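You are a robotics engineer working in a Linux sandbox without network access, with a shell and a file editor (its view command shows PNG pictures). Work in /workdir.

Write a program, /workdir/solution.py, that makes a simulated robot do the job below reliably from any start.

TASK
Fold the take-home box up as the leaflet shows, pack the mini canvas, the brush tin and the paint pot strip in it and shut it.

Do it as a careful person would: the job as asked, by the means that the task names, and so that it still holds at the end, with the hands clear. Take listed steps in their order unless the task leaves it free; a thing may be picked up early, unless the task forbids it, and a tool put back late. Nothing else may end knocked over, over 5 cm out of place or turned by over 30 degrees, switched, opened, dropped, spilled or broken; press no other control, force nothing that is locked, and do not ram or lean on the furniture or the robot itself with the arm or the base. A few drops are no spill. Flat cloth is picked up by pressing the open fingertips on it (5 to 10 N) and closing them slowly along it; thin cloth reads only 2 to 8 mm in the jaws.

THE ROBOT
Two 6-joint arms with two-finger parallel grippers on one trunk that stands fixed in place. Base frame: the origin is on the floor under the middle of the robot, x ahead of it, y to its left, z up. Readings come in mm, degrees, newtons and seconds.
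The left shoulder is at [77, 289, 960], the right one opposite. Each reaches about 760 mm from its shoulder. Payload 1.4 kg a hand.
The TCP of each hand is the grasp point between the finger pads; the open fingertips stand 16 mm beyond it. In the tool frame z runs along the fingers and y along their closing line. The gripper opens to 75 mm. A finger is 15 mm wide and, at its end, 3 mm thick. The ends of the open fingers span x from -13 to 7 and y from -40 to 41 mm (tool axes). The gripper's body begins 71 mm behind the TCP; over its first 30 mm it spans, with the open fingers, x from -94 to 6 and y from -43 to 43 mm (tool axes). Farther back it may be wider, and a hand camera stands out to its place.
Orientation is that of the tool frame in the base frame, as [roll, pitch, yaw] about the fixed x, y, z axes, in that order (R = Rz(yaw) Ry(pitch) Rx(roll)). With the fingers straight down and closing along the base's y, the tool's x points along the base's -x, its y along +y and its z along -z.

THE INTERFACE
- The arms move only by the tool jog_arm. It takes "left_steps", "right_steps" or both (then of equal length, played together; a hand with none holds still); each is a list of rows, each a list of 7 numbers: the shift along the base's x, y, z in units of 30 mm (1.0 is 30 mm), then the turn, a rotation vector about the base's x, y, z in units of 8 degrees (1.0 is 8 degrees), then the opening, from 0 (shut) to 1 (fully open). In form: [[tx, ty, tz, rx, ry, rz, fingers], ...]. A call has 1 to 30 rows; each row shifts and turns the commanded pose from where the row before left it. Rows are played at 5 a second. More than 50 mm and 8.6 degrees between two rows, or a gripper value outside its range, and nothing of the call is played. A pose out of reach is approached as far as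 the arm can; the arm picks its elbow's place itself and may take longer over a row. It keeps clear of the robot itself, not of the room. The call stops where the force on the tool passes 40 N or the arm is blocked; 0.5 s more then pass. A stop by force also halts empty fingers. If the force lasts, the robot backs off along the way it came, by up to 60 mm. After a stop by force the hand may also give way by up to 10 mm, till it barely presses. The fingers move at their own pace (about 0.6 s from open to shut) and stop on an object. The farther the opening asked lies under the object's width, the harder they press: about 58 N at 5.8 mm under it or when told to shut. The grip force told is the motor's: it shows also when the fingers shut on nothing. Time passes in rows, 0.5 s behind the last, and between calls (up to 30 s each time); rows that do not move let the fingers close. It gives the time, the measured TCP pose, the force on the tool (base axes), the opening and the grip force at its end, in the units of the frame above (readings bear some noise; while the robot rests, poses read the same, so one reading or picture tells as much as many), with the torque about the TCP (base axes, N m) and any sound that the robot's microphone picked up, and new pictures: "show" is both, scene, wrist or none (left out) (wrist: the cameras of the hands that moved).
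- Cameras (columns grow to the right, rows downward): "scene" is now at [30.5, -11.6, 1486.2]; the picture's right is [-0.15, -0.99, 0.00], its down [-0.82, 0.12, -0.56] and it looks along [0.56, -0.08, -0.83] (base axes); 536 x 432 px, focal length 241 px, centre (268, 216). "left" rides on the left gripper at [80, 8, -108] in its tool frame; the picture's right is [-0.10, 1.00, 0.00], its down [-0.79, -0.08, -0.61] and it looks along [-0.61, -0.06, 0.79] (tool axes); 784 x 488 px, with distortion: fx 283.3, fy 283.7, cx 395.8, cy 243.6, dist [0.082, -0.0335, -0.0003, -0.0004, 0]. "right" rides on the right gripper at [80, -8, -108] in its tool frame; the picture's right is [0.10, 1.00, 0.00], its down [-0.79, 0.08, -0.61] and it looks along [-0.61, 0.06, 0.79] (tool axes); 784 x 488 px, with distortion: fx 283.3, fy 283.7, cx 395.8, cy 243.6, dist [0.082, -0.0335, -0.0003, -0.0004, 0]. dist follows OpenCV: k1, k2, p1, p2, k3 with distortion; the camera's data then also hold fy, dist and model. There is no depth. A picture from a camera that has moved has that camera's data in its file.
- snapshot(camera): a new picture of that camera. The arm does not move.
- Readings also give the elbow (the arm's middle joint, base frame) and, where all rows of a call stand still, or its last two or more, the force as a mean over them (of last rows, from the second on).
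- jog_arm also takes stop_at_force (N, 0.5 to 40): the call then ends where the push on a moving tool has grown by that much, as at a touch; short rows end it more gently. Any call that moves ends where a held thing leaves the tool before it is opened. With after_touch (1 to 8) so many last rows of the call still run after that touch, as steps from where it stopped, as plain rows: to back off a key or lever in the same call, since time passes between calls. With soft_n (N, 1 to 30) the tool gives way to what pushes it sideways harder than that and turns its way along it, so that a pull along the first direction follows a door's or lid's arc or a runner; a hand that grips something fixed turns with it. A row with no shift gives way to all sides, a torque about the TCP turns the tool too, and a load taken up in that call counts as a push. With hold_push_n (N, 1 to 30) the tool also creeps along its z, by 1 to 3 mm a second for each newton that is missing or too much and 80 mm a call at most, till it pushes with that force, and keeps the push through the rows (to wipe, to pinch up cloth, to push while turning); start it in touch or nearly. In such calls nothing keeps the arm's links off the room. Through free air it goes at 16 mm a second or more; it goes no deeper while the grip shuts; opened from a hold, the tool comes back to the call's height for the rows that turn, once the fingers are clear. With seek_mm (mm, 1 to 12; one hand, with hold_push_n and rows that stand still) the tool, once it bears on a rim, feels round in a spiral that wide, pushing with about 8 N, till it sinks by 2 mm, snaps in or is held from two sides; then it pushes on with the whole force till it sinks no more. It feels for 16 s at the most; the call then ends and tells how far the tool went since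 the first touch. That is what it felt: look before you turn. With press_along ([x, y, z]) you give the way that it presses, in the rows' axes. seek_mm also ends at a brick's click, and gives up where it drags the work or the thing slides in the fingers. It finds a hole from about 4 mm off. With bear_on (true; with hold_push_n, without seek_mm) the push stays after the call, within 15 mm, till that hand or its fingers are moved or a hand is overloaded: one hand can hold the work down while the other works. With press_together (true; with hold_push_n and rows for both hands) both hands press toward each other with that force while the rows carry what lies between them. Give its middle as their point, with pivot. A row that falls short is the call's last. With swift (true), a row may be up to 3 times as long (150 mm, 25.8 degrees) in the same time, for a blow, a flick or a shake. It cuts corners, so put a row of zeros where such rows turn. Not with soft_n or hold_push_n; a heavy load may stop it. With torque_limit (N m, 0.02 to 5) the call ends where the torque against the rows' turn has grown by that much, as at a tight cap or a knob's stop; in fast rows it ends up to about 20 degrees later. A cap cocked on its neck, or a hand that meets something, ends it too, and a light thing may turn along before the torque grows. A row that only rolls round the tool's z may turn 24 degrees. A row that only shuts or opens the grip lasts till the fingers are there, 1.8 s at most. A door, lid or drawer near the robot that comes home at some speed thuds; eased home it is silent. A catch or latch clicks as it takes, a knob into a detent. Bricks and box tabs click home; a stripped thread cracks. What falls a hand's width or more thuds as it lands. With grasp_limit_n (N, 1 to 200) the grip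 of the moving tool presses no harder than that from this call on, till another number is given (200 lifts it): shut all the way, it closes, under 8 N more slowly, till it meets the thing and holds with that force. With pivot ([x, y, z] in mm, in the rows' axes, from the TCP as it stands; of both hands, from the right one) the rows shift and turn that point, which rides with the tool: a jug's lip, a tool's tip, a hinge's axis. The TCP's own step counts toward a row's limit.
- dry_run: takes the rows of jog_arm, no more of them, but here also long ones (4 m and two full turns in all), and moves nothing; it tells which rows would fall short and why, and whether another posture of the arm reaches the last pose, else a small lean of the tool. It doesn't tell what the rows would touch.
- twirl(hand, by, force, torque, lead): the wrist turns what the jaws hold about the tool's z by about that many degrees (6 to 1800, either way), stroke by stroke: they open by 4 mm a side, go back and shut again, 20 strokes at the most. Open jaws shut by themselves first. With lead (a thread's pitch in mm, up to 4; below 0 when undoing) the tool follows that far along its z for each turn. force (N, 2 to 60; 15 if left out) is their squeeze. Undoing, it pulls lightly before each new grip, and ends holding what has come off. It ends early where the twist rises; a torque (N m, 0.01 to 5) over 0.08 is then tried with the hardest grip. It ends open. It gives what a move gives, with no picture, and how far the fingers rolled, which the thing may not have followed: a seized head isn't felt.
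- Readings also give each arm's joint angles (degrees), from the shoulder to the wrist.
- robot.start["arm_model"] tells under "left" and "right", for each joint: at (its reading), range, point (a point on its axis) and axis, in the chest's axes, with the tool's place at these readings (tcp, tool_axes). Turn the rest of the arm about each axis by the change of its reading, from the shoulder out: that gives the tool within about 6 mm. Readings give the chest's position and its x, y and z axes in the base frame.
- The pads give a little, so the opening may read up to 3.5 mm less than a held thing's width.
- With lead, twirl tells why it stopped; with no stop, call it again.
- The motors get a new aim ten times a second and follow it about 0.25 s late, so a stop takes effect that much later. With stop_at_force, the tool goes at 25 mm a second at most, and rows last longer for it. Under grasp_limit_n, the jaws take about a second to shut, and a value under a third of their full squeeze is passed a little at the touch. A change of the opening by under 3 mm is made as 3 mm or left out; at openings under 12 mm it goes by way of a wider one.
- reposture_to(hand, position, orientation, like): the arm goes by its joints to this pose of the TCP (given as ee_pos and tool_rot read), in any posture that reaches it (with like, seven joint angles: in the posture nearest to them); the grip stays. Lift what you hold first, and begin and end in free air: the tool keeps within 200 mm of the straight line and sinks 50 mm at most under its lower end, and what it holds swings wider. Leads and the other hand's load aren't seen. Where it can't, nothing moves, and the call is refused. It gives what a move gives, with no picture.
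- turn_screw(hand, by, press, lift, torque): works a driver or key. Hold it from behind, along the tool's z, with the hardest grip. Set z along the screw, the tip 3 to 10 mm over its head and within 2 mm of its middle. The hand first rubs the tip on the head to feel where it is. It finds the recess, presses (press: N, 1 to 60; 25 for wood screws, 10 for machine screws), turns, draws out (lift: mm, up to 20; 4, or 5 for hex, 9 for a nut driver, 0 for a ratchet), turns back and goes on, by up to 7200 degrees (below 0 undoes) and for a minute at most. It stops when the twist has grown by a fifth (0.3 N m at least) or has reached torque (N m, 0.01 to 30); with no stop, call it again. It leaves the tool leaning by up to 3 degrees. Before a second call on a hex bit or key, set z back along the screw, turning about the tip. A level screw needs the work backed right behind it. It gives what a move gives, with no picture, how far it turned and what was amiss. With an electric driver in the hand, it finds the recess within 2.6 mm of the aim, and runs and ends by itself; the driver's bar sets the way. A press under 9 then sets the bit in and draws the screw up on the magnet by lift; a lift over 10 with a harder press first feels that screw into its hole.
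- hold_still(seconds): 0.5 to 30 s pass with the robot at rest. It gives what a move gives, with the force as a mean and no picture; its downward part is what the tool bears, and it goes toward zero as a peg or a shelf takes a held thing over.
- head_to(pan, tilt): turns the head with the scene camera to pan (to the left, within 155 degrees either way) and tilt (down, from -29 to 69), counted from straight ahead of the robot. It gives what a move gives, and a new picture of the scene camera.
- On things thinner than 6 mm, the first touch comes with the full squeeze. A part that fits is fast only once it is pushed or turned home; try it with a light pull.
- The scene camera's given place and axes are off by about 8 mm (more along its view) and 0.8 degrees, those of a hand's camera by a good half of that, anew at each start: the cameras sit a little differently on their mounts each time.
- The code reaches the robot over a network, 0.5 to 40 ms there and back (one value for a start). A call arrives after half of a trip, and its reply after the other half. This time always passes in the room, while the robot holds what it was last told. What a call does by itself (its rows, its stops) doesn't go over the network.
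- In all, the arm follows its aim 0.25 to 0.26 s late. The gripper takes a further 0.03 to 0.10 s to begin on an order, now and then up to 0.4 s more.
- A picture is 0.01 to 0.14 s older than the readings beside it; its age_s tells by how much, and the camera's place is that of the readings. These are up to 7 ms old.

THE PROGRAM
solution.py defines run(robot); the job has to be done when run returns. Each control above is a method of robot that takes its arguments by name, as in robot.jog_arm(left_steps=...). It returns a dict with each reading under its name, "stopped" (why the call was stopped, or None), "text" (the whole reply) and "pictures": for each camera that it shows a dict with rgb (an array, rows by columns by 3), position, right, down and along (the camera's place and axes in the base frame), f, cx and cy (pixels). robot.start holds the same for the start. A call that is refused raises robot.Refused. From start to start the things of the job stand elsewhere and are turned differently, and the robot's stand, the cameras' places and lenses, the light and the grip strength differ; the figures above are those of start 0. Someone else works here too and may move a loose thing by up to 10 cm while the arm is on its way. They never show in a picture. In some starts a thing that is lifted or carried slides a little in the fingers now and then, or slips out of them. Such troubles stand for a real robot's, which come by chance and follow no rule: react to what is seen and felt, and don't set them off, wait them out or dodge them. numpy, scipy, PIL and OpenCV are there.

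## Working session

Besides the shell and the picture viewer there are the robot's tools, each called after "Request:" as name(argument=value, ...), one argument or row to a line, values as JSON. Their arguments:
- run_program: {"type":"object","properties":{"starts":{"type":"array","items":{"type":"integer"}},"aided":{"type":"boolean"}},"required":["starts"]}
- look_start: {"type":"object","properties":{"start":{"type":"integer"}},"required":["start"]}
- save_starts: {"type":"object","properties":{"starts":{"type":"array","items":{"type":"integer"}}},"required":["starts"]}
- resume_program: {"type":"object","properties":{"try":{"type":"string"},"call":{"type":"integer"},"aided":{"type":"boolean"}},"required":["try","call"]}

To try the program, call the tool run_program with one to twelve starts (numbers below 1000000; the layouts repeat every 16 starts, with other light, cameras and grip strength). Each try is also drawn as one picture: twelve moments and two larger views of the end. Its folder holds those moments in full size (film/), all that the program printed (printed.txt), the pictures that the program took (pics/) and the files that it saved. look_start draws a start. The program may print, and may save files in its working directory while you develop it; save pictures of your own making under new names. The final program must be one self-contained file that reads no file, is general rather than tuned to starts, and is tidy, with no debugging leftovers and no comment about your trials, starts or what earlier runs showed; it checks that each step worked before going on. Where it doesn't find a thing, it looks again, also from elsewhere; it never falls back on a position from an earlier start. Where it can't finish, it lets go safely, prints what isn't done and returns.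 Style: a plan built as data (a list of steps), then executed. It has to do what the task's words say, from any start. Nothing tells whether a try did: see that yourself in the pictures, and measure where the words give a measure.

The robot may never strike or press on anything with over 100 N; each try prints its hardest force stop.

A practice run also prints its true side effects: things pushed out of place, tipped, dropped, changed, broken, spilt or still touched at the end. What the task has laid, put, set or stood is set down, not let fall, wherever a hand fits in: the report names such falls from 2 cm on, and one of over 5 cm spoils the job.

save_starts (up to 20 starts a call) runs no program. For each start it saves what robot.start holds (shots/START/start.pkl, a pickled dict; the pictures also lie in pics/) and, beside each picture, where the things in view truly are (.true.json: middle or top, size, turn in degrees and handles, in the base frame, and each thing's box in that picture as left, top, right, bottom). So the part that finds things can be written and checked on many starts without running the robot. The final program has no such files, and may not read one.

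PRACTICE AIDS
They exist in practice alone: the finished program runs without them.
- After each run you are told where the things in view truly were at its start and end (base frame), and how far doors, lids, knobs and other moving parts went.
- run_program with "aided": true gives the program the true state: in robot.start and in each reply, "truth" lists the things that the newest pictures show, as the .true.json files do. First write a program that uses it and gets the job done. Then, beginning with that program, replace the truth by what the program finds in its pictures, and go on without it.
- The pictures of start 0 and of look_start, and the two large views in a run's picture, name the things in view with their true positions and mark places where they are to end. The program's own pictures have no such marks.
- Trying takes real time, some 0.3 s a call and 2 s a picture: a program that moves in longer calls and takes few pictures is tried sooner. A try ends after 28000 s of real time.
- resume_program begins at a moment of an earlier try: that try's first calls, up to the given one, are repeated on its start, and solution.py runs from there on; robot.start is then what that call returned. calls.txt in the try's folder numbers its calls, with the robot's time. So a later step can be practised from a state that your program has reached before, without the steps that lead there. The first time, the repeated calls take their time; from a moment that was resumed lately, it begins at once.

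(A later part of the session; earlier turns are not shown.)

```bash
cd /workdir/src; cat job2.py
```

```text
def overbend(rest):
    """How far a crease has to be bent so that it springs back to this angle."""
    return 22 + (rest - 6) / 0.61

def springback(angle):
    """The angle to which a crease springs back from this one."""
    return 0.61 * (angle - 22) + 6

class Folder(Handler):
    """Folds the blank into an open tub."""

    def roller(self, name, along, side):
        """Waypoints for a hand with one fingertip on the card, d inside a crease, tilted about that tip."""
        out = np.array([*FLAPS[name][1], 0.0])
        axis = np.cross(out, Z)
        hinge = np.array([*FLAPS[name][0], CARD]) + along * np.abs(axis)

        def at(d, tilt, gap, opening, press, twist=0.0, pull=0.0, raised=0.0):
            inner = hinge - d * out + (2.5 * max(sin(tilt), 0) + raised) * Z
            Q = rot(axis, tilt)
            return self.pose(inner + Q @ out * gap / 2, Q @ tool(-Z, side * axis), opening, [(inner, -press * Z - pull * out)], axis * twist)
        return at

    def bring(self, name):
        """Lays the box where the right hand can work on a panel."""
        self.free_hands()
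        self.park('left')
        self.place(*self.panel_place(name))

    def most_tilt(self, at, d, tilts):
        """The first of these tilts that the right arm can reach, and the room that its joints keep then."""
        for tilt in tilts:
            slack = self.rig.arm['right'].slack([at(d, -3, 60, 60, 0), at(d, tilt, 50, 50, 0), at(d, tilt, 15, 15, 0)])
            if slack > 3:
                break
        return tilt, slack

    def stance(self, name, d, tilts):
        """Where along a panel the right hand works best, and how far it can tilt there."""
        options = []
        for along, side in product(FLAPS[name][3], (1, -1)):
            at = self.roller(name, along, side)
            tilt, slack = self.most_tilt(at, d, tilts)
            reach = np.linalg.norm((at(d, 0, 60, 60, 0)[0] - self.rig.arm['right'].kin.point[0])[:2])
            options.append((tilt + min(slack, 10) - max(0, 275 - reach, (reach - 440) / 3) - abs(along) / 30, tilt, along, side))
        _, tilt, along, side = max(options)
        self.tell(f'stroke {name} from {self.box.angle[name]:.0f}: {tilt} {along} {side} score {_ - tilt:.0f}')
        return self.roller(name, along, side), tilt

    def untilt(self, at, d, tilt, gap, wide):
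        """Opens the fingers and stands the hand upright again, with the inner fingertip still on the card."""
        for _ in range(3):
            opening = [at(d, tilt, g, min(g + 8, wide), 8) for g in np.linspace(min(gap + 4, wide), wide, 4)]
            if self.rig.move({'right': opening + [at(d, t, wide, wide, 8) for t in np.linspace(tilt, 0, 6)]}, speed=10, grasp_limit_n=200):
                return
            tilt, gap = 90 - np.degrees(np.arcsin(-self.here('right')[1][2, 2])), self.rig.arm['right'].gap
        raise Trouble('the hand is stuck on the card')

    def pinch(self, name, at, tilt, bias):
        """Pinches a flat panel between its edge and its crease and tips it up; tells whether it came."""
        h, w, arm = 'right', FLAPS[name][2], self.rig.arm['right']

        def astride(gap, opening, press):
            return at((gap - w) / 2, bias, gap, opening, press, -press * gap / 2)

        def tipped(t):
            return at(-3, t, w - 4, w - 8.5, np.interp(t, [18, 45], [PRESS, 11]), np.clip(40 + 18 * t, -150, 400), 1)

        self.rig.move({h: [astride(w + 16, w + 16, 0), astride(w + 16, None, 10), astride(w + 4, w + 3, 10), astride(w + 4, None, PRESS)]}, speed=6, grasp_limit_n=35)
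        self.rig.move({h: [at(-4, bias, w - 4, w - 5, PRESS, -PRESS * (w - 4) / 2)] * 3 + [at(-4, bias, w - 4, None, PRESS, -170)] * 2})
        self.tell(f'landed {bias} w{arm.gap - w:.1f}', h)
        way = [at(-4, bias, w - 4, w - 8.5, PRESS, -150)] + [tipped(t) for t in np.linspace(bias + 2, 25, 10)]
        came = self.rig.move({h: way}, speed=6, grasp_limit_n=18) and arm.squeeze > 5
        self.tell(f'tipped {came} w{arm.gap - w:.1f}', h, peek=True)
        if came:
            self.rig.move({h: [tipped(t) for t in np.linspace(28, tilt, 9)]}, speed=8)
            self.tell(f'top w{arm.gap - w:.1f}', h, peek=True)
            self.rig.wait(2)
        self.untilt(at, 0, tilt if came else 25, w, w + 10)
        return came

    def ratchet(self, name, at, tilt, rest, aim):
        """With one fingertip in the crease, the other finger takes the raised edge along; gives the angle that it reached."""
        h, w, arm = 'right', FLAPS[name][2], self.rig.arm['right']

        def gap_at(off):
            return w * cos(min(off, 90)) + 2.5

        gap = gap_at(min(rest, aim - tilt))
        self.rig.move({h: [at(2, 0, arm.opening, None, 11)] + [at(1, 0, gap, max(0, gap - 6), 13)] * 5}, speed=8, grasp_limit_n=14)
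        gap = min(arm.gap, gap + 6)
        self.tell(f'caught {rest:.0f}', h)
        went = self.rig.move({h: [at(1, t, gap, None, 12, min(400, 40 + 14 * t)) for t in np.linspace(4, tilt, 14)]}, speed=10)
        self.tell('tilted', h, peek=True)
        while went and arm.gap > gap_at(aim - tilt) + 2:
            gap = arm.gap
            less = max(gap_at(aim - tilt), gap - 7)
            went = self.rig.move({h: [at(1, tilt, less, max(0, less - 2), 12, 400)] * 3}, speed=8, grasp_limit_n=24) and arm.gap < gap - 2
        reached = tilt - 2 + np.degrees(np.arccos(np.clip((arm.gap - 2.5) / w, 0, 1)))
        self.rig.wait(2.5)
        self.tell(f'reached {reached:.0f}', h, peek=True)
        self.untilt(at, 1, tilt, arm.gap, w + 10)
        return reached

    def roll(self, name, at, start, aim):
        """One fingertip holds the card down well inside the crease while the other finger rolls the raised panel over."""
        h, w, arm = 'right', FLAPS[name][2], self.rig.arm['right']
        d = min(w - 5, 64 - w * cos(start))
        tilt, _ = self.most_tilt(at, d, (44, 40, 35, 30, 25, 20))
        height = min(w * sin(start), w * sin(66) - d * sin(tilt))

        def rolled(phi):
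            off = np.degrees(np.arcsin((height + d * sin(phi)) / w))
            return phi + off, min(75, w * cos(off) + d * cos(phi) + 1.4 * sin(off))

        gap = rolled(0)[1]
        way = [at(d, 0, 75, 75, 0, raised=5), at(d, 0, 75, 75, 0), at(d, 0, 75, 75, PRESS)] + [at(d, 0, gap, gap - 4, PRESS, 0, 2.5)] * 5
        for phi in np.linspace(4, tilt, 13):
            angle, gap = rolled(phi)
            way.append(at(d, phi, gap, gap - 3, PRESS, np.clip(60 + 15 * (angle - start), 0, 280), 5))
        went = self.rig.move({h: way}, speed=8, grasp_limit_n=9) and angle - tilt > 45
        self.tell(f'rolled {tilt} d{d:.0f} to {angle:.0f} g{gap:.0f}', h, peek=True)
        over = min(aim - tilt - 90, np.degrees(np.arcsin(max(0, d * cos(tilt) - 4) / w)))
        last = d * cos(tilt) - w * sin(over) + 1.4 if over < 0 else (1.4 + d * cos(tilt + over) - 3.3 * sin(tilt + over)) / cos(over)
        while went and arm.gap > last:
            gap = arm.gap
            less = max(last, gap - 5)
            went = self.rig.move({h: [at(d, tilt, less, max(0, less - 3), PRESS, 280, 5 * min(1, less / 25))] * 3}, speed=8) and arm.gap < gap - 2
        self.rig.wait(2.5)
        self.tell(f'closed g{last:.0f}', h, peek=True)
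        self.untilt(at, d, tilt, arm.gap, 75)
        self.rig.move({h: [at(d, 0, 75, 75, 0, raised=8)]}, speed=8, settle=1)

    def crease(self, name, rest):
        """The right hand bends a side, a wing or the flap up against the table, stroke by stroke."""
        self.bring(name)
        h, wide, angle = 'right', FLAPS[name][2] + 16, self.box.angle[name]
        at, tilt = self.stance(name, 0, (56, 50, 44, 40, 35, 30))
        self.loose = {name: (0, 102)}
        self.approach(h, at(8 if angle < 13 else 4, -2, wide, wide, 0), wide, gap=5)
        for bias in (-2.5, -3.2, -1.6, -2.8) if angle < 13 else ():
            if self.pinch(name, at, tilt, bias):
                angle = self.box.angle[name] = springback(tilt + 4)
                break
            self.rig.move({h: [at(8, -2, wide, wide, 0, raised=8)]}, speed=8, settle=1)
            angle = self.glance(h, **{name: (0, 35)})
            if angle >= 13 or not self.lies_at(*self.panel_place(name), 3):
                break
        for _ in range(4):
            if not 13 <= angle < min(rest, springback(tilt + 88) if tilt >= 50 else rest) - 6:
                break
            if tilt >= 50:
                angle = self.box.angle[name] = springback(self.ratchet(name, at, tilt, angle, min(overbend(rest), tilt + 90)))
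            else:
                self.roll(name, at, angle, overbend(rest))
                angle = self.glance(h, **{name: (angle - 5, 95)})
        self.rig.move({h: [self.here(h)]}, speed=8)
        self.lift_off(h)
        self.look(h, **{name: (0, min(angle + 22, 97))})

    def fold_over(self, name, rest):
        """One fingertip holds the lid down while the other turns a standing wing over till it lies almost flat on it."""
        self.bring(name)
        h, start = 'right', self.box.angle[name]
        d = min(52, 66 - FLAPS[name][2] * cos(start))
        at, tilt = self.stance(name, d, (39, 35, 31, 27, 23))
        r = d * sin(tilt) + 2

        def over(angle):
            x, z = d + r * cos(angle) + 1.4 * sin(angle), r * sin(angle) - 1.4 * cos(angle) - 2.5
            gap, push = min(75, np.hypot(x, z)), np.interp(angle, [start - 15, 140], [0, 330 / r])
            return at(d, np.degrees(np.arctan2(z, x)), gap, gap - 1.5, 17, push * (d * cos(angle) + r), 3 * sin(angle))

        self.loose = {name: (0, 104)}
        self.approach(h, at(d, 0, 75, 75, 0), 75, gap=5)
        self.rig.move({h: [at(d, 0, 75, 75, 0), at(d, 0, 75, 75, 17), at(d, 10, 75, 75, 17)]}, speed=6, grasp_limit_n=200)
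        for angles in np.split(np.linspace(min(start, 80) - 15, overbend(rest), 15), 3):
            self.rig.move({h: [over(a) for a in np.repeat(angles, 2)]}, speed=6)
            self.tell(f'over {angles[-1]:.0f}', h, peek=True)
        self.rig.wait(3.5)
        self.untilt(at, d, 16, self.rig.arm[h].gap, 75)
        self.rig.move({h: [at(d - 5, 0, 75, 75, 0, raised=4)]}, speed=8)
        self.lift_off(h)
        self.box.angle[name] = rest - 3
        self.look(h, **self.loose)

    def turn_panel(self, at, start, aim, rest, torque, opening):
        """The right hand grips a standing panel and bends it; at(angle, opening, torque) gives its waypoints. Tells whether it held."""
        h = 'right'
        self.approach(h, at(start), opening, clear=72, gap=0)
        self.rig.move({h: [at(start, g) for g in CLOSING]}, grasp_limit_n=200)
        self.tell('grip', h)
        went = self.holds(h, CARD) and self.rig.move({h: [at(a, 0, torque * min(1, (a - start) / 21)) for a in np.linspace(start, aim, 20)]}, speed=10, settle=1)
        if went:
            self.tell('top', h)
            self.rig.wait(3)
            self.rig.move({h: [at(a) for a in np.linspace(aim, rest, 6)]}, speed=15)
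        self.let_go(h, 26)
        return went

    def hold(self, h, at, tilt, press):
        """Presses the flat card down with the shut fingers, leaning away from the other hand."""
        tip, toward = np.array([*at, CARD + 1]), 1 if h == 'left' else -1
        R = self.easiest(h, lambda R: [self.pose(tip, R)], [rot(Y, k) @ tool(lean(t, (0, toward)), X) for t in (tilt, tilt + 10) for k in (0, 10, 20, 30)])
        self.approach(h, self.pose(tip, R), 0, clear=80)
        self.touch_down({h: [self.pose(tip, R), self.pose(tip, R, None, [(tip, -press * Z)])]})
        self.tell('hold', h)

    def steady(self, x):
        """The left hand grips a side wall of the tub near the front and holds the tub down by it."""
        h, tip = 'left', np.array([x, -60, 40.0])
        R = self.easiest(h, lambda R: [self.pose(tip, R)], [rot(Y, k) @ tool(lean(44, (0, 1)), -Y) for k in (0, 6, 12)])
        self.approach(h, self.pose(tip, R), 44, clear=72, gap=0)
        self.rig.move({h: [self.pose(tip, R, g) for g in CLOSING if g < 44]}, grasp_limit_n=20)
        self.rig.move({h: [self.pose(tip, R, None, [(tip, -8 * Z)])]}, grasp_limit_n=20)
        self.tell('steady', h)

    def secure(self, x):
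        """Has the left hand hold the box, on the side that x tells."""
        formed = self.box.angle['front'] > 70
        if 'left' not in self.busy or self.held != (x, formed):
            self.free_hands()
            best, least = self.station(395, 372)
            self.place(best, self.box.place[1] if formed else WORK_Y - 1.4 * max(0, best - 410), least)
            self.park('right')
            if formed:
                self.steady(86.4 * x)
            else:
                self.hold('left', (55 * x, -188), 42, 18)
            self.held = (x, formed)

    def tuck(self, name, rest):
        """Grips an ear from above and turns it inward, far enough that it springs back to its place."""
        h, sx, sy, side = 'right', (1 if name[-1] == 'N' else -1), (1 if name[0] == 'b' else -1), 'side' + name[-1]
        self.secure(-sx if sy < 0 or self.box.angle['front'] > 70 else 1)
        start, aim = self.box.angle[name], overbend(rest) - 3

        def at(grip, angle, opening=0, torque=0):
            facing, tilt, ahead = grip
            Q, t = frames({side: 89, name: max(angle, ahead)})[name]
            tip = Q @ [sx * 117, sy * (128 + 10 * facing), CARD / 2] + t
            R = Q @ tool([-sx * cos(tilt), sy * sin(tilt), 0], facing * sy * Y)
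            return self.pose(tip, R, opening, twist=torque * sx * sy * Z)

        grips = [(facing, tilt, ahead) for tilt in (0, -12, 12) for ahead in (0, 12, 24) for facing in (-1, 1)]
        grip = self.easiest(h, lambda g: [at(g, a) for a in np.linspace(start, aim, 5)], grips)
        self.loose = {name: (-10, 120)}
        went = self.turn_panel(partial(at, grip), start, aim, rest, 170, 70)
        self.box.angle[name] = rest if went else start
        self.look(h, **{name: (rest - 30, rest + 20) if went else (-10, 120)})

    def prop(self):
        """The right hand lifts the blank by a side wall, so that the left fingers can go under the end of the front."""
        def at(side, facing, opening, raised=0):
            S = rot(X, -raised)
            tip = self.box.point(side, [FLAPS[side][1][0] * 116, 10, CARD / 2], **{side: 88})
            return self.pose(S @ (tip - 361 * Y) + 361 * Y, S @ tool(-Z, facing * Y), opening)

        grip = self.easiest('right', lambda g: [at(*g, 0)], list(product(('sideN', 'sideF'), (1, -1))))
        under = [self.pose([18, y, 14], tool(lean(58, (0, 1)), X)) for y in (-228, -183)]
        self.approach('left', under[0], 0, clear=50, gap=2)
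        self.approach('right', at(*grip, 50), 50, clear=72, gap=0)
        self.rig.move({'right': [at(*grip, g) for g in CLOSING if g < 50]}, grasp_limit_n=200)
        if not (self.holds('right', CARD) and self.rig.move({'right': [at(*grip, 0, 3.5)]}, speed=8, settle=1)):
            raise Trouble('the blank does not come up')
        self.tell('lifted', 'right')
        self.rig.move({'left': under[1:]}, speed=8, settle=1)
        self.tell('under', 'left')
        self.rig.move({'right': [at(*grip, 0, 2.5)]}, speed=8)
        self.let_go('right', 30)

    def bend_top(self):
        """Creases the wall top, with the front wall held flat."""
        h, R = 'left', tool(lean(58, (0, 1)), X)

        def lift(top):
            Q, t = frames({'top': top})['inner']
            flat = np.array([18, -186, 0.0])
            local = flat + finger_points(0) @ R.T @ Q
            tip = Q @ (flat - local[inside(PANELS['inner'][3], local), 2].max() * Z) + t
            return self.pose(np.maximum(tip, [-999, -999, 12]), R, 0)

        self.free_hands()
        self.park(h)
        self.place(*self.front_place())
        self.prop()
        self.look('right', front=(0, 0))
        self.hold('right', (22, -124), 14, 18)
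        self.rig.follow(h, [lift(a) for a in np.linspace(28, 88, 7)], 10, tries=2)
        self.tell('up', h)
        self.rig.wait(3)
        self.rig.move({h: [lift(a) for a in (70, 50, 30)]}, speed=15)
        self.let_go('right', 0)
        self.box.angle.update(front=0, inner=1)
        self.look('right', top=(0, 90))

    def raise_front(self):
        """The left fingers push the front wall upright while the right hand holds the bottom down."""
        h, R = 'left', tool(lean(58, (0, 1)), X)

        def lift(front, out):
            return self.pose(np.maximum(self.box.point('front', [18, -91.6 - out, -4], front=front), [-99, -999, 9]), R, 0)

        self.hold('right', (18, 20), 22, 22)
        if h not in self.busy:
            self.approach(h, lift(0, 100), 0, clear=90, gap=4)
        path = ((0, 68), (4, 62), (9, 58), (15, 54), (24, 50), (34, 48), (45, 46), (56, 45), (67, 45), (77, 45), (84, 45), (90, 45))
        self.rig.follow(h, [lift(*point) for point in path], 10, tries=2)
        self.tell('up', h)

    def straddle(self, curl, push, inward, opened=1.0):
        """One left finger outside the upright front wall, the other on the inner wall, which is rolled over by so much."""
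        top = min(curl, 92)
        upper = self.box.point('inner', [18, -188, -1], front=90, top=top, inner=curl - top)
        lower = self.box.point('front', [18, -127, -1], front=90)
        lower[2] = min(lower[2], upper[2] - 11)
        Q, gap = rot(X, min(np.degrees(np.arctan2(*(upper - lower)[:0:-1])), 58)), opened * np.linalg.norm(upper - lower)
        pushes = [(upper, push * np.array([0, cos(curl), -sin(curl)])), (lower, (inward - push * cos(curl)) * Y)]
        return self.pose(lower + gap / 2 * Q @ Y, Q @ tool(-Z, X), gap, pushes)

    def lay_over(self):
        """Lays the wall top and the inner wall lightly on the front ears."""
        self.rig.move({'left': [self.straddle(42, 0, 4.5, opened) for opened in (0.2, 0.4, 0.6, 0.8, 1, 1, 1)]}, speed=8, grasp_limit_n=200)
        self.tell('open', 'left', peek=True)
        for stage in ((60, 1.5, 3.5), (75, 3.5, 1.5), (88, 5, 1)):
            self.rig.move({'left': [self.straddle(*stage)] * 4}, speed=8)
            self.tell(f'curl {stage[0]}', 'left', peek=True)

    def stand_side(self, x, press):
        """The right hand grips a side wall and stands it upright, which takes its front ear down under the wall top."""
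        h = 'right'

        def at(grip, out=0, opening=None, load=0):
            tip = np.array([x * (86.4 + out), grip[0], 33])
            return self.pose(tip, tool(lean(grip[1], (0, -1)), Y), opening, [(tip, -load * press * Z)], -load * 150 * x * Y)

        grip = self.easiest(h, lambda g: [at(g)], [(42, 25), (48, 18)] + [(55, 8), (58, 0), (40, -10)] * (x > 0))
        self.approach(h, at(grip, 7), 50, clear=74, gap=0, check=False)
        self.rig.move({h: [at(grip, g / 7, g) for g in CLOSING if g < 50] + [at(grip, load=1)] * 3}, grasp_limit_n=30)
        self.tell(f'side {x} {grip}', h, peek=True)

    def roll_down(self):
        """Pushes the inner wall down behind the ears; tells whether it went."""
        h, tip = 'left', self.rig.arm['left'].tip
        for curl, push in ((100, 8), (108, 11), (114, 14), (116, 18), (118, 22), (118, 25)):
            if tip()[2] > TABLE + 27:
                self.rig.move({h: [self.straddle(curl, push, 3)] * 4}, speed=6)
                self.tell(f'curl {curl}', h, peek=True)
        if tip()[2] > TABLE + 38:
            return False
        self.rig.move({h: [self.astride(-78, 20, 36, 5)] * 3 + [self.astride(-80, 16, 27, 6, -3)] * 5}, speed=6)
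        self.tell('low', h, peek=True)
        return tip()[2] < TABLE + 34

    def astride(self, y, z, opening, press=0, tilt=0, rock=0):
        """The left fingers on either side of the front wall."""
        tip = np.array([18, y, z])
        return self.pose(tip, rot(X, tilt) @ rot(Y, rock) @ tool(-Z, X), opening, [(tip, -press * Z)])

    def iron(self):
        """Squeezes the double wall till its tabs stand over their slots, then strokes it downward to drive them in."""
        h, arm, at = 'left', self.rig.arm['left'], self.astride

        def rocking(z, opening, press, tilt):
            return [at(-88, z, opening, press, tilt, rock) for rock in (5, -5, 5, -5, 0) for _ in range(2)]

        for _ in range(3):
            for y, gap in ((-83, 22), (-85, 17), (-86, 12), (-87, 0)):
                if gap < arm.gap:
                    self.rig.move({h: [at(y, 14, gap, 3)] * 4}, speed=6, grasp_limit_n=200)
            self.tell('shut', h, peek=True)
            for tilt in (6, 0, 6, 0):
                if arm.gap > 10.5:
                    self.rig.move({h: rocking(13, 0, 8, tilt)}, speed=10)
                    self.tell(f'rocked {tilt}', h, peek=True)
            if not self.fast():
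                self.rig.move({h: rocking(12, 0, 19, -2)}, speed=10)
                self.tell('hard', h, peek=True)
            if not self.fast():
                self.rig.move({h: rocking(10, arm.gap, 19, -1)}, speed=10)
                self.tell('ironed', h, peek=True)
            self.rig.move({h: [at(-88, min(arm.tip()[2] - TABLE, 16), None)] * 3}, speed=6)
            if self.fast():
                return
            self.rig.move({h: [at(-87, 12, arm.gap + 5)] * 3 + [at(-87, 16, None)] * 2}, speed=6)
            self.tell('again', h, peek=True)

    def bear_down(self):
        """Lays the edges of the open left fingers over the front wall and presses on its top."""
        h, R, tip = 'left', tool(lean(58, (0, 1)), -Y), np.array([0, -77, 53.0])
        self.approach(h, self.pose(tip + 6 * Z, R), 75, clear=80, gap=4)
        for press in (0, 14, 22):
            if not self.fast():
                self.rig.move({h: [self.pose(tip, R, None, [(np.array([0, -85, 56]), -press * Z)])] * 3}, speed=6)
                self.tell(f'bear {press}', h, peek=True)
        self.let_go(h)

    def roll_front(self):
        """Raises the front wall and rolls it over the ears; tells whether the left fingers then stand astride it."""
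        if 'left' not in self.busy:
            self.place(*self.front_place())
        self.raise_front()
        self.box.angle.update(front=55)
        self.lay_over()
        self.let_go('right', 0)
        self.stand_side(1, 2)
        self.let_go('right', 40)
        self.tell('nudged', 'left', peek=True)
        self.stand_side(-1, 6)
        self.ck('u')  # DEV
        rolled = self.roll_down()
        self.let_go('right', 40, back=50)
        self.park('right')
        self.tell('alone', 'left', peek=True)
        return rolled

    def bestride(self):
        """Brings the left fingers down astride a front wall that is rolled over already."""
        self.park('right')
        self.approach('left', self.astride(-84, 66, 36), 36, clear=80, gap=0)
        self.rig.move({'left': [self.astride(-84, 15, 36, 2)]}, speed=8)
        self.tell('astride', 'left', peek=True)
        return self.rig.arm['left'].tip()[2] < TABLE + 34

    def close_front(self):
        """Folds the front wall over the ears and clicks its tabs home."""
        self.loose = dict(front=(0, 98), inner=(0, 135))
        rolled = self.bestride() if self.box.angle['front'] > 78 else self.roll_front()
        if rolled:
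            self.iron()
        self.let_go('left', 34)
        self.park('left')
        if self.fast():
            return self.look('right')
        self.box.angle.update(dict(front=80, top=50, inner=110, sideN=82, sideF=82) if rolled else dict(front=55, top=45, inner=20))
        self.look('right', front=(30, 98), inner=(0, 135))
        if self.box.angle['front'] > 78 and not self.fast():
            self.park('right')
            self.bear_down()
            self.park('left')
            self.look('right', **({} if self.fast() else dict(front=(30, 98), inner=(0, 135))))
```

```bash
cd /workdir/src; cat job3.py devjob.py; sed -n 262,282p job1.py
```

```text
class Job(Folder):
    """Packs the tub and shuts its lid."""

    def present(self):
        self.free_hands()
        self.park('left')
        x, least = self.station(385, 370)
        self.place(x, PACK_Y, least)
        self.park('right')
        self.find_items(self.view('scene'), ITEMS)

    def packed(self, name, spare=9):
        """Whether a thing lies in the tub; with nothing to spare, also clear of where the wings and the flap will come."""
        corners = (np.c_[outline(name, self.items[name]) - self.box.t[:2], np.zeros(4)] @ self.box.R)[:, :2]
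        return np.abs(corners[:, 0]).max() < 75.5 + spare and -72 - spare < corners[:, 1].min() and corners[:, 1].max() < 88 + spare

    def pack(self, name):
        """Lays a thing in its slot; if neither hand can do it in one go, the left one brings it nearer first."""
        self.free_hands()
        for _ in range(5):
            x, y, _ = self.box.t + self.box.R @ [SLOTS[name], 14, 0]
            if self.packed(name, 0):
                return
            if not any(self.carry(h, name, [(x, y, self.box.place[2] + turn) for turn in (90, 270)]) for h in ('right', 'left')):
                if self.in_tub(self.items[name]):
                    return
                stage = np.array([max(self.near + 70, 330), self.box.place[1] + 175])
                self.shift(name, stage, stage[1] - 55, self.rig.arm['right'].kin.point[0][:2])

    def raise_lid(self):
        """Grips the flap and lifts the lid by it, which creases the back wall."""
        h, start = 'right', self.box.angle['back']

        def at(slant, back, opening=0, pull=0.0, short=0.0):
            Q, t = self.box.frames(back=back)['flap']
            tip = Q @ [0, 342 + short, CARD / 2] + t
            return self.pose(tip, rot(X, -0.08 * back) @ Q @ tool([-sin(slant), -cos(slant), 0], X), opening, [(tip, pull * Q[:, 1])])

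        self.secure(1)
        aim, slant = self.easiest(h, lambda c: [at(c[1], a) for a in np.linspace(start, c[0], 5)], list(product((88, 80, 72), (25, 35, 15, 45))))
        self.approach(h, at(slant, start, short=32), 30, clear=66, gap=0)
        self.rig.move({h: [at(slant, start, 30)]}, speed=8, settle=1)
        self.rig.move({h: [at(slant, start, g) for g in CLOSING if g < 30]}, grasp_limit_n=200)
        self.tell('grip', h)
        if self.holds(h, CARD) and self.rig.move({h: [at(slant, a, 0, min(2, a / 10)) for a in np.linspace(start, aim, 14)]}, speed=12, settle=1):
            self.tell('up', h, peek=True)
            self.rig.wait(3)
            self.rig.move({h: [at(slant, a) for a in np.linspace(aim, 38, 8)]}, speed=15)
            self.box.angle['back'] = 36
        self.let_go(h, 30, back=30)
        self.park(h)
        self.let_go('left')
        self.look('left', back=(0, 60), lid=(-8, 15), flap=(0, 90))

    def lid_pose(self, back, lid, push=0.0, brace=0.0, away=0.0, low=0.0):
        """One finger against the lid's outer face, or low by its hinge; the other comes to lie behind the back wall as the lid shuts."""
        total = back + lid
        Q, t = frames({'back': back, 'lid': lid})['lid']
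        if total < 90 and not low:
            front = Q @ [0, 316, -2.5 - away] + t - 45 * Z
        else:
            front = Q @ [0, 158 + (1 - low) * np.interp(total, [90, 115, 140, 158, 180], [112, 106, 56, 52, 58]), -2.5 - away] + t
        tilt = np.interp(total, [90, 140, 158, 180], [22, 38, 32.6, 12])
        rear = front + 75 * np.array([0, cos(tilt), -sin(tilt)])
        R = rot(X, -tilt) @ rot(Y, np.interp(total, [60, 130], [25, 0])) @ tool(-Z, X)
        return self.pose((front + rear) / 2, R, 75, [(front, push * Q[:, 2]), (rear, -brace * Y)])

    def behind_lid(self, low=0.0):
        """The pose from which the right hand sets out to push the lid, clear behind all of it."""
        p, R = self.lid_pose(self.box.angle['back'], self.box.angle['lid'], low=low)[:2]
        rearmost = max(self.box.point('flap', [0, y, 0])[1] for y in (316, 361))
        front_finger = (p + R @ TIP - self.box.t) @ self.box.R @ Y - 37.5 * cos(22)
        return p + self.box.R @ Y * (max(rearmost - front_finger, 0) + 18 + 10 * low), R

    def fork(self, y, z, gap, inward=0.0, press=0.0):
        """The left fingers, leaning low and one over the other, with the upper tip at y and z."""
        upper, down = np.array([10, y, z]), -gap * np.array([0, cos(58), sin(58)])
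        return self.pose(upper + down / 2, tool(lean(58, (0, 1)), X), gap, [(upper + down / 2, inward * Y), (upper, -press * Z)])

    def blade(self, askew, y, z, inward=0.0, press=0.0):
        """The shut left fingers, leaning so that the back of the inner one stands upright."""
        tip = np.array([10, y, z])
        return self.pose(tip, rot(Y, askew) @ tool(lean(24, (0, 1)), X), 0, [(tip + 10 * Z, inward * Y - press * Z)])

    def swing_lid(self):
        """The left fingers hold the tub by its front wall while the right hand pushes the back wall upright and the lid over."""
        self.approach('left', self.fork(-105, 64, 20), 20, clear=80, gap=0)
        self.rig.move({'left': [self.fork(-84, 64, 20)]}, speed=6, settle=1)
        self.rig.move({'left': [self.fork(-84, 55, 20), self.fork(-84, 55, 20, 0, 11), self.fork(-83, 55, 20, 3.5, 11)]}, speed=5)
        self.tell('fork', 'left', peek=True)
        back, lid = self.box.angle['back'], self.box.angle['lid']
        low = float(lid > 20)
        self.approach('right', self.behind_lid(low), 75, clear=self.box_height() + 10, gap=0)
        rising = [self.lid_pose(b, l, 3 * s, low=low) for s, b, l in np.linspace((0, back, lid), (1, 90, max(lid, 15)), 7)]
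        tipping = [self.lid_pose(90, l, 3, low=low * (1 - s)) for s, l in np.linspace((0, max(lid, 15)), (1, max(lid, 40)), 5)[1:]]
        self.rig.move({'right': [pose for pose in rising + tipping for _ in range(2)]}, speed=10)
        self.tell('over', 'right', peek=True)
        for lid in (a for a in (50, 59, 67) if a > min(lid, 60)):
            lag = self.rig.follow('right', [self.lid_pose(90, lid, 3)], 5, within=3, tries=3)
            self.tell(f'L{lid} x={self.rig.arm["right"].extra @ self.box.R}', 'right', peek=True)
            if np.linalg.norm(lag) > 16:
                raise Trouble('the lid does not come over')
        self.box.angle.update(back=89, lid=65, bearN=90, bearF=90)

    def ease_lid(self):
        """Lets the lid spring open against the retreating right hand, with the left fingers in front of the tub as a stop."""
        if 'left' in self.busy and self.rig.arm['left'].opening < 10:
            self.rig.move({'left': [self.fork(-122, 66, 20), self.fork(-88, 61, 20), self.fork(-83, 55, 20, 3.5, 9)]}, speed=10)
        if 'right' in self.busy:
            self.box.angle.update(back=48, lid=33)
            way = [self.lid_pose(*angles) for angles in np.linspace((90, 55), (52, 36), 6)]
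            self.rig.move({'right': way + [self.behind_lid()]}, speed=12)
            self.park('right')

    def tuck_flap(self):
        """The left fingers sweep the flap's edge in over the front wall and stand inside that, so that it slides down them as the lid comes."""
        h, arm = 'left', self.rig.arm['left']
        at = partial(self.blade, self.easiest(h, lambda k: [self.blade(k, -130, 66), self.blade(k, -70, 46)], (0, 8, 16, 24)))
        self.rig.move({h: [self.fork(-84, 55, 20), self.fork(-88, 61, 20), self.fork(-122, 66, 20)]}, speed=10)
        for lid in (62, 57, 64, 59, None):
            self.rig.move({h: [at(-130, 66), at(-118, 63)]}, speed=12, settle=1)
            self.tell('ready', h, peek=True)
            self.rig.follow(h, [at(-98, 63, 1), at(-86, 63, 2.5), at(-73, 63, 4)], 7, speed=6, within=4, tries=3)
            self.tell(f'swept x={arm.extra @ self.box.R}', h, peek=True)
            self.rig.follow(h, [at(-74, 54, 4, 1), at(-75, 47, 4, 2.5)], 7, speed=5, within=4, tries=2)
            self.tell(f'down x={arm.extra @ self.box.R}', h, peek=True)
            _, y, z = (arm.tip() - self.box.t) @ self.box.R
            if y > -86 and z < 53 or y > -74 and z < 57:
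                break
            self.rig.move({h: [at(-90, 64), at(-125, 66)]}, speed=8)
            if lid is None:
                raise Trouble('the flap does not go in')
            self.rig.follow('right', [self.lid_pose(90, lid, 3)], 5, within=3, tries=3)
        for lid, push in ((73, 6), (78, 8), (82, 9.5)):
            self.rig.move({h: [at(-75, 47, 2.5)] * 4, 'right': [self.lid_pose(90, lid, push, -0.2 * push)] * 4}, speed=6)
            self.tell(f'L{lid}', 'right', peek=True)
        self.tell('left', h)
        self.rig.move({h: [at(-77, 47)] * 3 + [at(-84, 66), at(-110, 85)], 'right': [self.lid_pose(90, 83, 6, -1)]}, speed=6)
        self.tell('out', h, peek=True)
        self.box.angle.update(lid=85, flap=90, bearN=90, bearF=90)

    def press_lid(self):
        """The open left fingers press the lid home, and give its creases time to settle."""
        h = 'left'

        def at(askew, y, z, press=0):
            return self.pose([0, y, z], rot(Y, askew) @ tool(lean(43, (0, 1)), -Y), 40, [(np.array([0, -80, 56]), -press * Z)])

        at = partial(at, self.easiest(h, lambda k: [at(k, -62, 95), at(k, -62, 56)], (0, 8, 16)))
        self.approach(h, at(-62, 95), 40, clear=95, gap=0, check=False)
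        self.rig.move({h: [at(-62, 56, 2)] + [at(-62, 56, 8)] * 4}, speed=6)
        self.tell('pressed', h, peek=True)
        height = self.rig.arm[h].tip()[2] - TABLE
        if 'right' in self.busy:
            self.rig.move({'right': [self.lid_pose(90, 88), self.lid_pose(90, 88, away=70)]}, speed=10)
            self.park('right')
        self.rig.wait(4)
        self.rig.move({h: [at(-62, 58), at(-66, 90), self.fork(-130, 90, 30)]}, speed=12)
        self.busy.discard(h)
        if height < 40:
            raise Trouble('the lid is not under the fingers')
        self.box.angle.update(back=89, lid=90, flap=88)
        self.rig.wait(5)

    def shut_lid(self):
        """Brings the lid down with its wings inside the side walls and its flap behind the front wall, and presses it home."""
        self.free_hands()
        self.loose = dict(back=(25, 91), lid=(0, 92), flap=(20, 95))
        if self.lid_angle() < 160:
            try:
                self.swing_lid()
                self.ck('l')  # DEV
                self.tuck_flap()
            except Trouble:
                self.ease_lid()
                raise
        self.press_lid()
        self.look('left', back=(30, 91), lid=(0, 98))

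    def lid_angle(self):
        return self.box.angle['back'] + self.box.angle['lid']

    def bent(self, **least):
        return all(self.box.angle[name] > angle for name, angle in least.items())
def _tell(self, tag, h=None, fit=None, item=None, peek=False):
    spy = self.rig.robot
    if peek and spy.truth: spy.snapshot(camera=h)
    f = lambda v, k=0: ','.join(f'{x:.{k}f}' for x in np.atleast_1d(v))
    out = f'{spy.n} {tag}'
    if fit is not None:
        out += f' [{f(fit.hits)}|{f(100 * fit.share)}%]'
        if tag.endswith('aim'): out += f' {h[0]} {f(fit.moved[-6:], 1)}'
        elif 'take-home box' in spy.truth:
            b = spy.truth['take-home box']
            off = fit.box.place - [*b['centre'][:2], b['yaw'] % 360]
            if spy.__dict__.get('offset') is None or tag.startswith('table'): spy.offset = off
            bad = {k: (fit.box.angle[k], v) for k, v in spy.angles().items() if abs(fit.box.angle[k] - v) > 3.5}
            out += f' off={f(off - spy.offset, 1)} ' + ' '.join(f'{k}:{a:.0f}/{v:.0f}' for k, (a, v) in bad.items())
        else:
            out += f' {f(fit.box.place)} ' + ' '.join(f'{k}={a:.0f}' for k, a in fit.box.angle.items() if abs(a - spy.told.get(k, 0)) > 3)
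            spy.told.update({k: a for k, a in fit.box.angle.items() if abs(a - spy.told.get(k, 0)) > 3})
    elif h is not None:
        a, Rb, tb = self.rig.arm[h], self.box.R, self.box.t
        p, R = a.true(); pg, Rg = self.here(h)
        out += f" {h[0]} {f(Rb.T @ (p + R @ TIP - tb))} e={f(Rb.T @ (p - pg))}/{f(Rb.T @ rotvec(R @ Rg.T))} F={f(Rb.T @ a.force)} g={a.gap}/{self.rig.reply[h + '_finger_force']:.0f}"
    if item is not None:
        out += f' at {f(self.items[item])}'
        if item in spy.truth: out += f" true {f(spy.truth[item]['centre'])},{spy.truth[item]['yaw'] % 180:.0f}"
    print(out, spy.state())
Worker.tell = _tell
Worker.ck = lambda self, name: self.rig.robot.ckpt(name)

LOOKS = []
def _record():
    view, look, register = Worker.view, Worker.look, Worker.register
    def v(self, name, doubt=None):
        w = view(self, name, doubt)
        LOOKS.append(dict(kind='view', n=self.rig.robot.n, name=name, doubt=w.doubt[::3], cam=deepcopy(vars(w.cam)), prior=self.box and deepcopy(vars(self.box)), truth=self.rig.robot.angles(), tbox=self.rig.robot.truth.get('take-home box'), offset=self.rig.robot.__dict__.get('offset')))
        return w
    def l(self, *hands, **k):
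        LOOKS.append(dict(kind='look', n=self.rig.robot.n, hands=hands, k=k))
        return look(self, *hands, **k)
    v.__name__, l.__name__ = 'view', 'look'
    Worker.view, Worker.look = v, l
_record()

def dev(robot, steps):
    import contextlib, io, sys, time, re
    began = time.strftime('%X')
    text = io.StringIO()
    with contextlib.redirect_stdout(sys.stdout if 'MOCK' in globals() else text):
        spy, rig, st = begin(robot)
        job = spy.job = Job(rig)
        if st:
            vars(job).update(st['job'])
            job.box = Box(*st['job']['box']['place'], st['job']['box']['angle'])
        end, fails = 'END', []
        try:
            for step in steps:
                if isinstance(step, str):
                    spy.ckpt(step)
                    continue
                if not isinstance(step, Step):
                    step = Step(str(step[0]), step[0] if callable(step[0]) else getattr(Job, step[0]), step[1:], None, 1)
                if step in PLAN and PLAN.index(step) > 2: spy.ckpt(str(PLAN.index(step)))
                print(f'== {step.what[:40]} t={getattr(spy, "time", 0) if "time" in vars(spy) else 0:.0f}')
                now = vars(spy).get('time', 0)
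                if 'SKIP' in globals() and SKIP(step, now, job):
                    print('skipped'); continue
                try:
                    perform(job, step)
                except Trouble as e:
                    if not re.search(globals().get('GO_ON', 'xxx'), step.what): raise
                    print(f'FAILED but going on: {e}'); fails.append(step.what[:22])
                if 'AFTER' in globals(): AFTER(step)
        except Exception as e:
            traceback.print_exc(file=sys.stdout)
            end = f'FAILED {step.what}: {e!r}'[:150]
        end += f' {fails} t={vars(spy).get("time", 0):.0f}'
        print(end)
        spy.save()
        if 'MOCK' not in globals(): pickle.dump(LOOKS, open('looks.pkl', 'wb'))
    open('log.txt', 'w').write(text.getvalue() + f"real {began} - {time.strftime('%X')}\n")
    print(end)

    def find_fingers(self, h):
        """Learns where a hand's camera sits from where the open fingertips show in its pictures."""
        arm, cam = self.rig.arm[h], self.rig.picture(h)
        cam.rgb = arm.backdrop = np.maximum(arm.backdrop, cam.rgb)
        mount = find_tips(cam, *arm.true(), arm.gap)
        self.tell(f'mount {mount} was {arm.mount_t}')
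        if mount is not None and np.linalg.norm(mount - arm.mount_t) < 28:
            arm.mount_t = mount

    def find_hands(self):
        """Gives each arm's model a first sighting of the blank."""
        self.watch(*HANDS)
        for h in HANDS:
            self.find_fingers(h)
            if not self.register(h, self.view(h, (4.0, 12.0)), rough=True) or not self.rig.arm[h].seen:
                raise Trouble(f'the {h} hand does not see the blank')

    def calibrate(self, h):
        """Looks at the flat blank from several postures, to learn the arm's errors."""
        arm = self.rig.arm[h]
```

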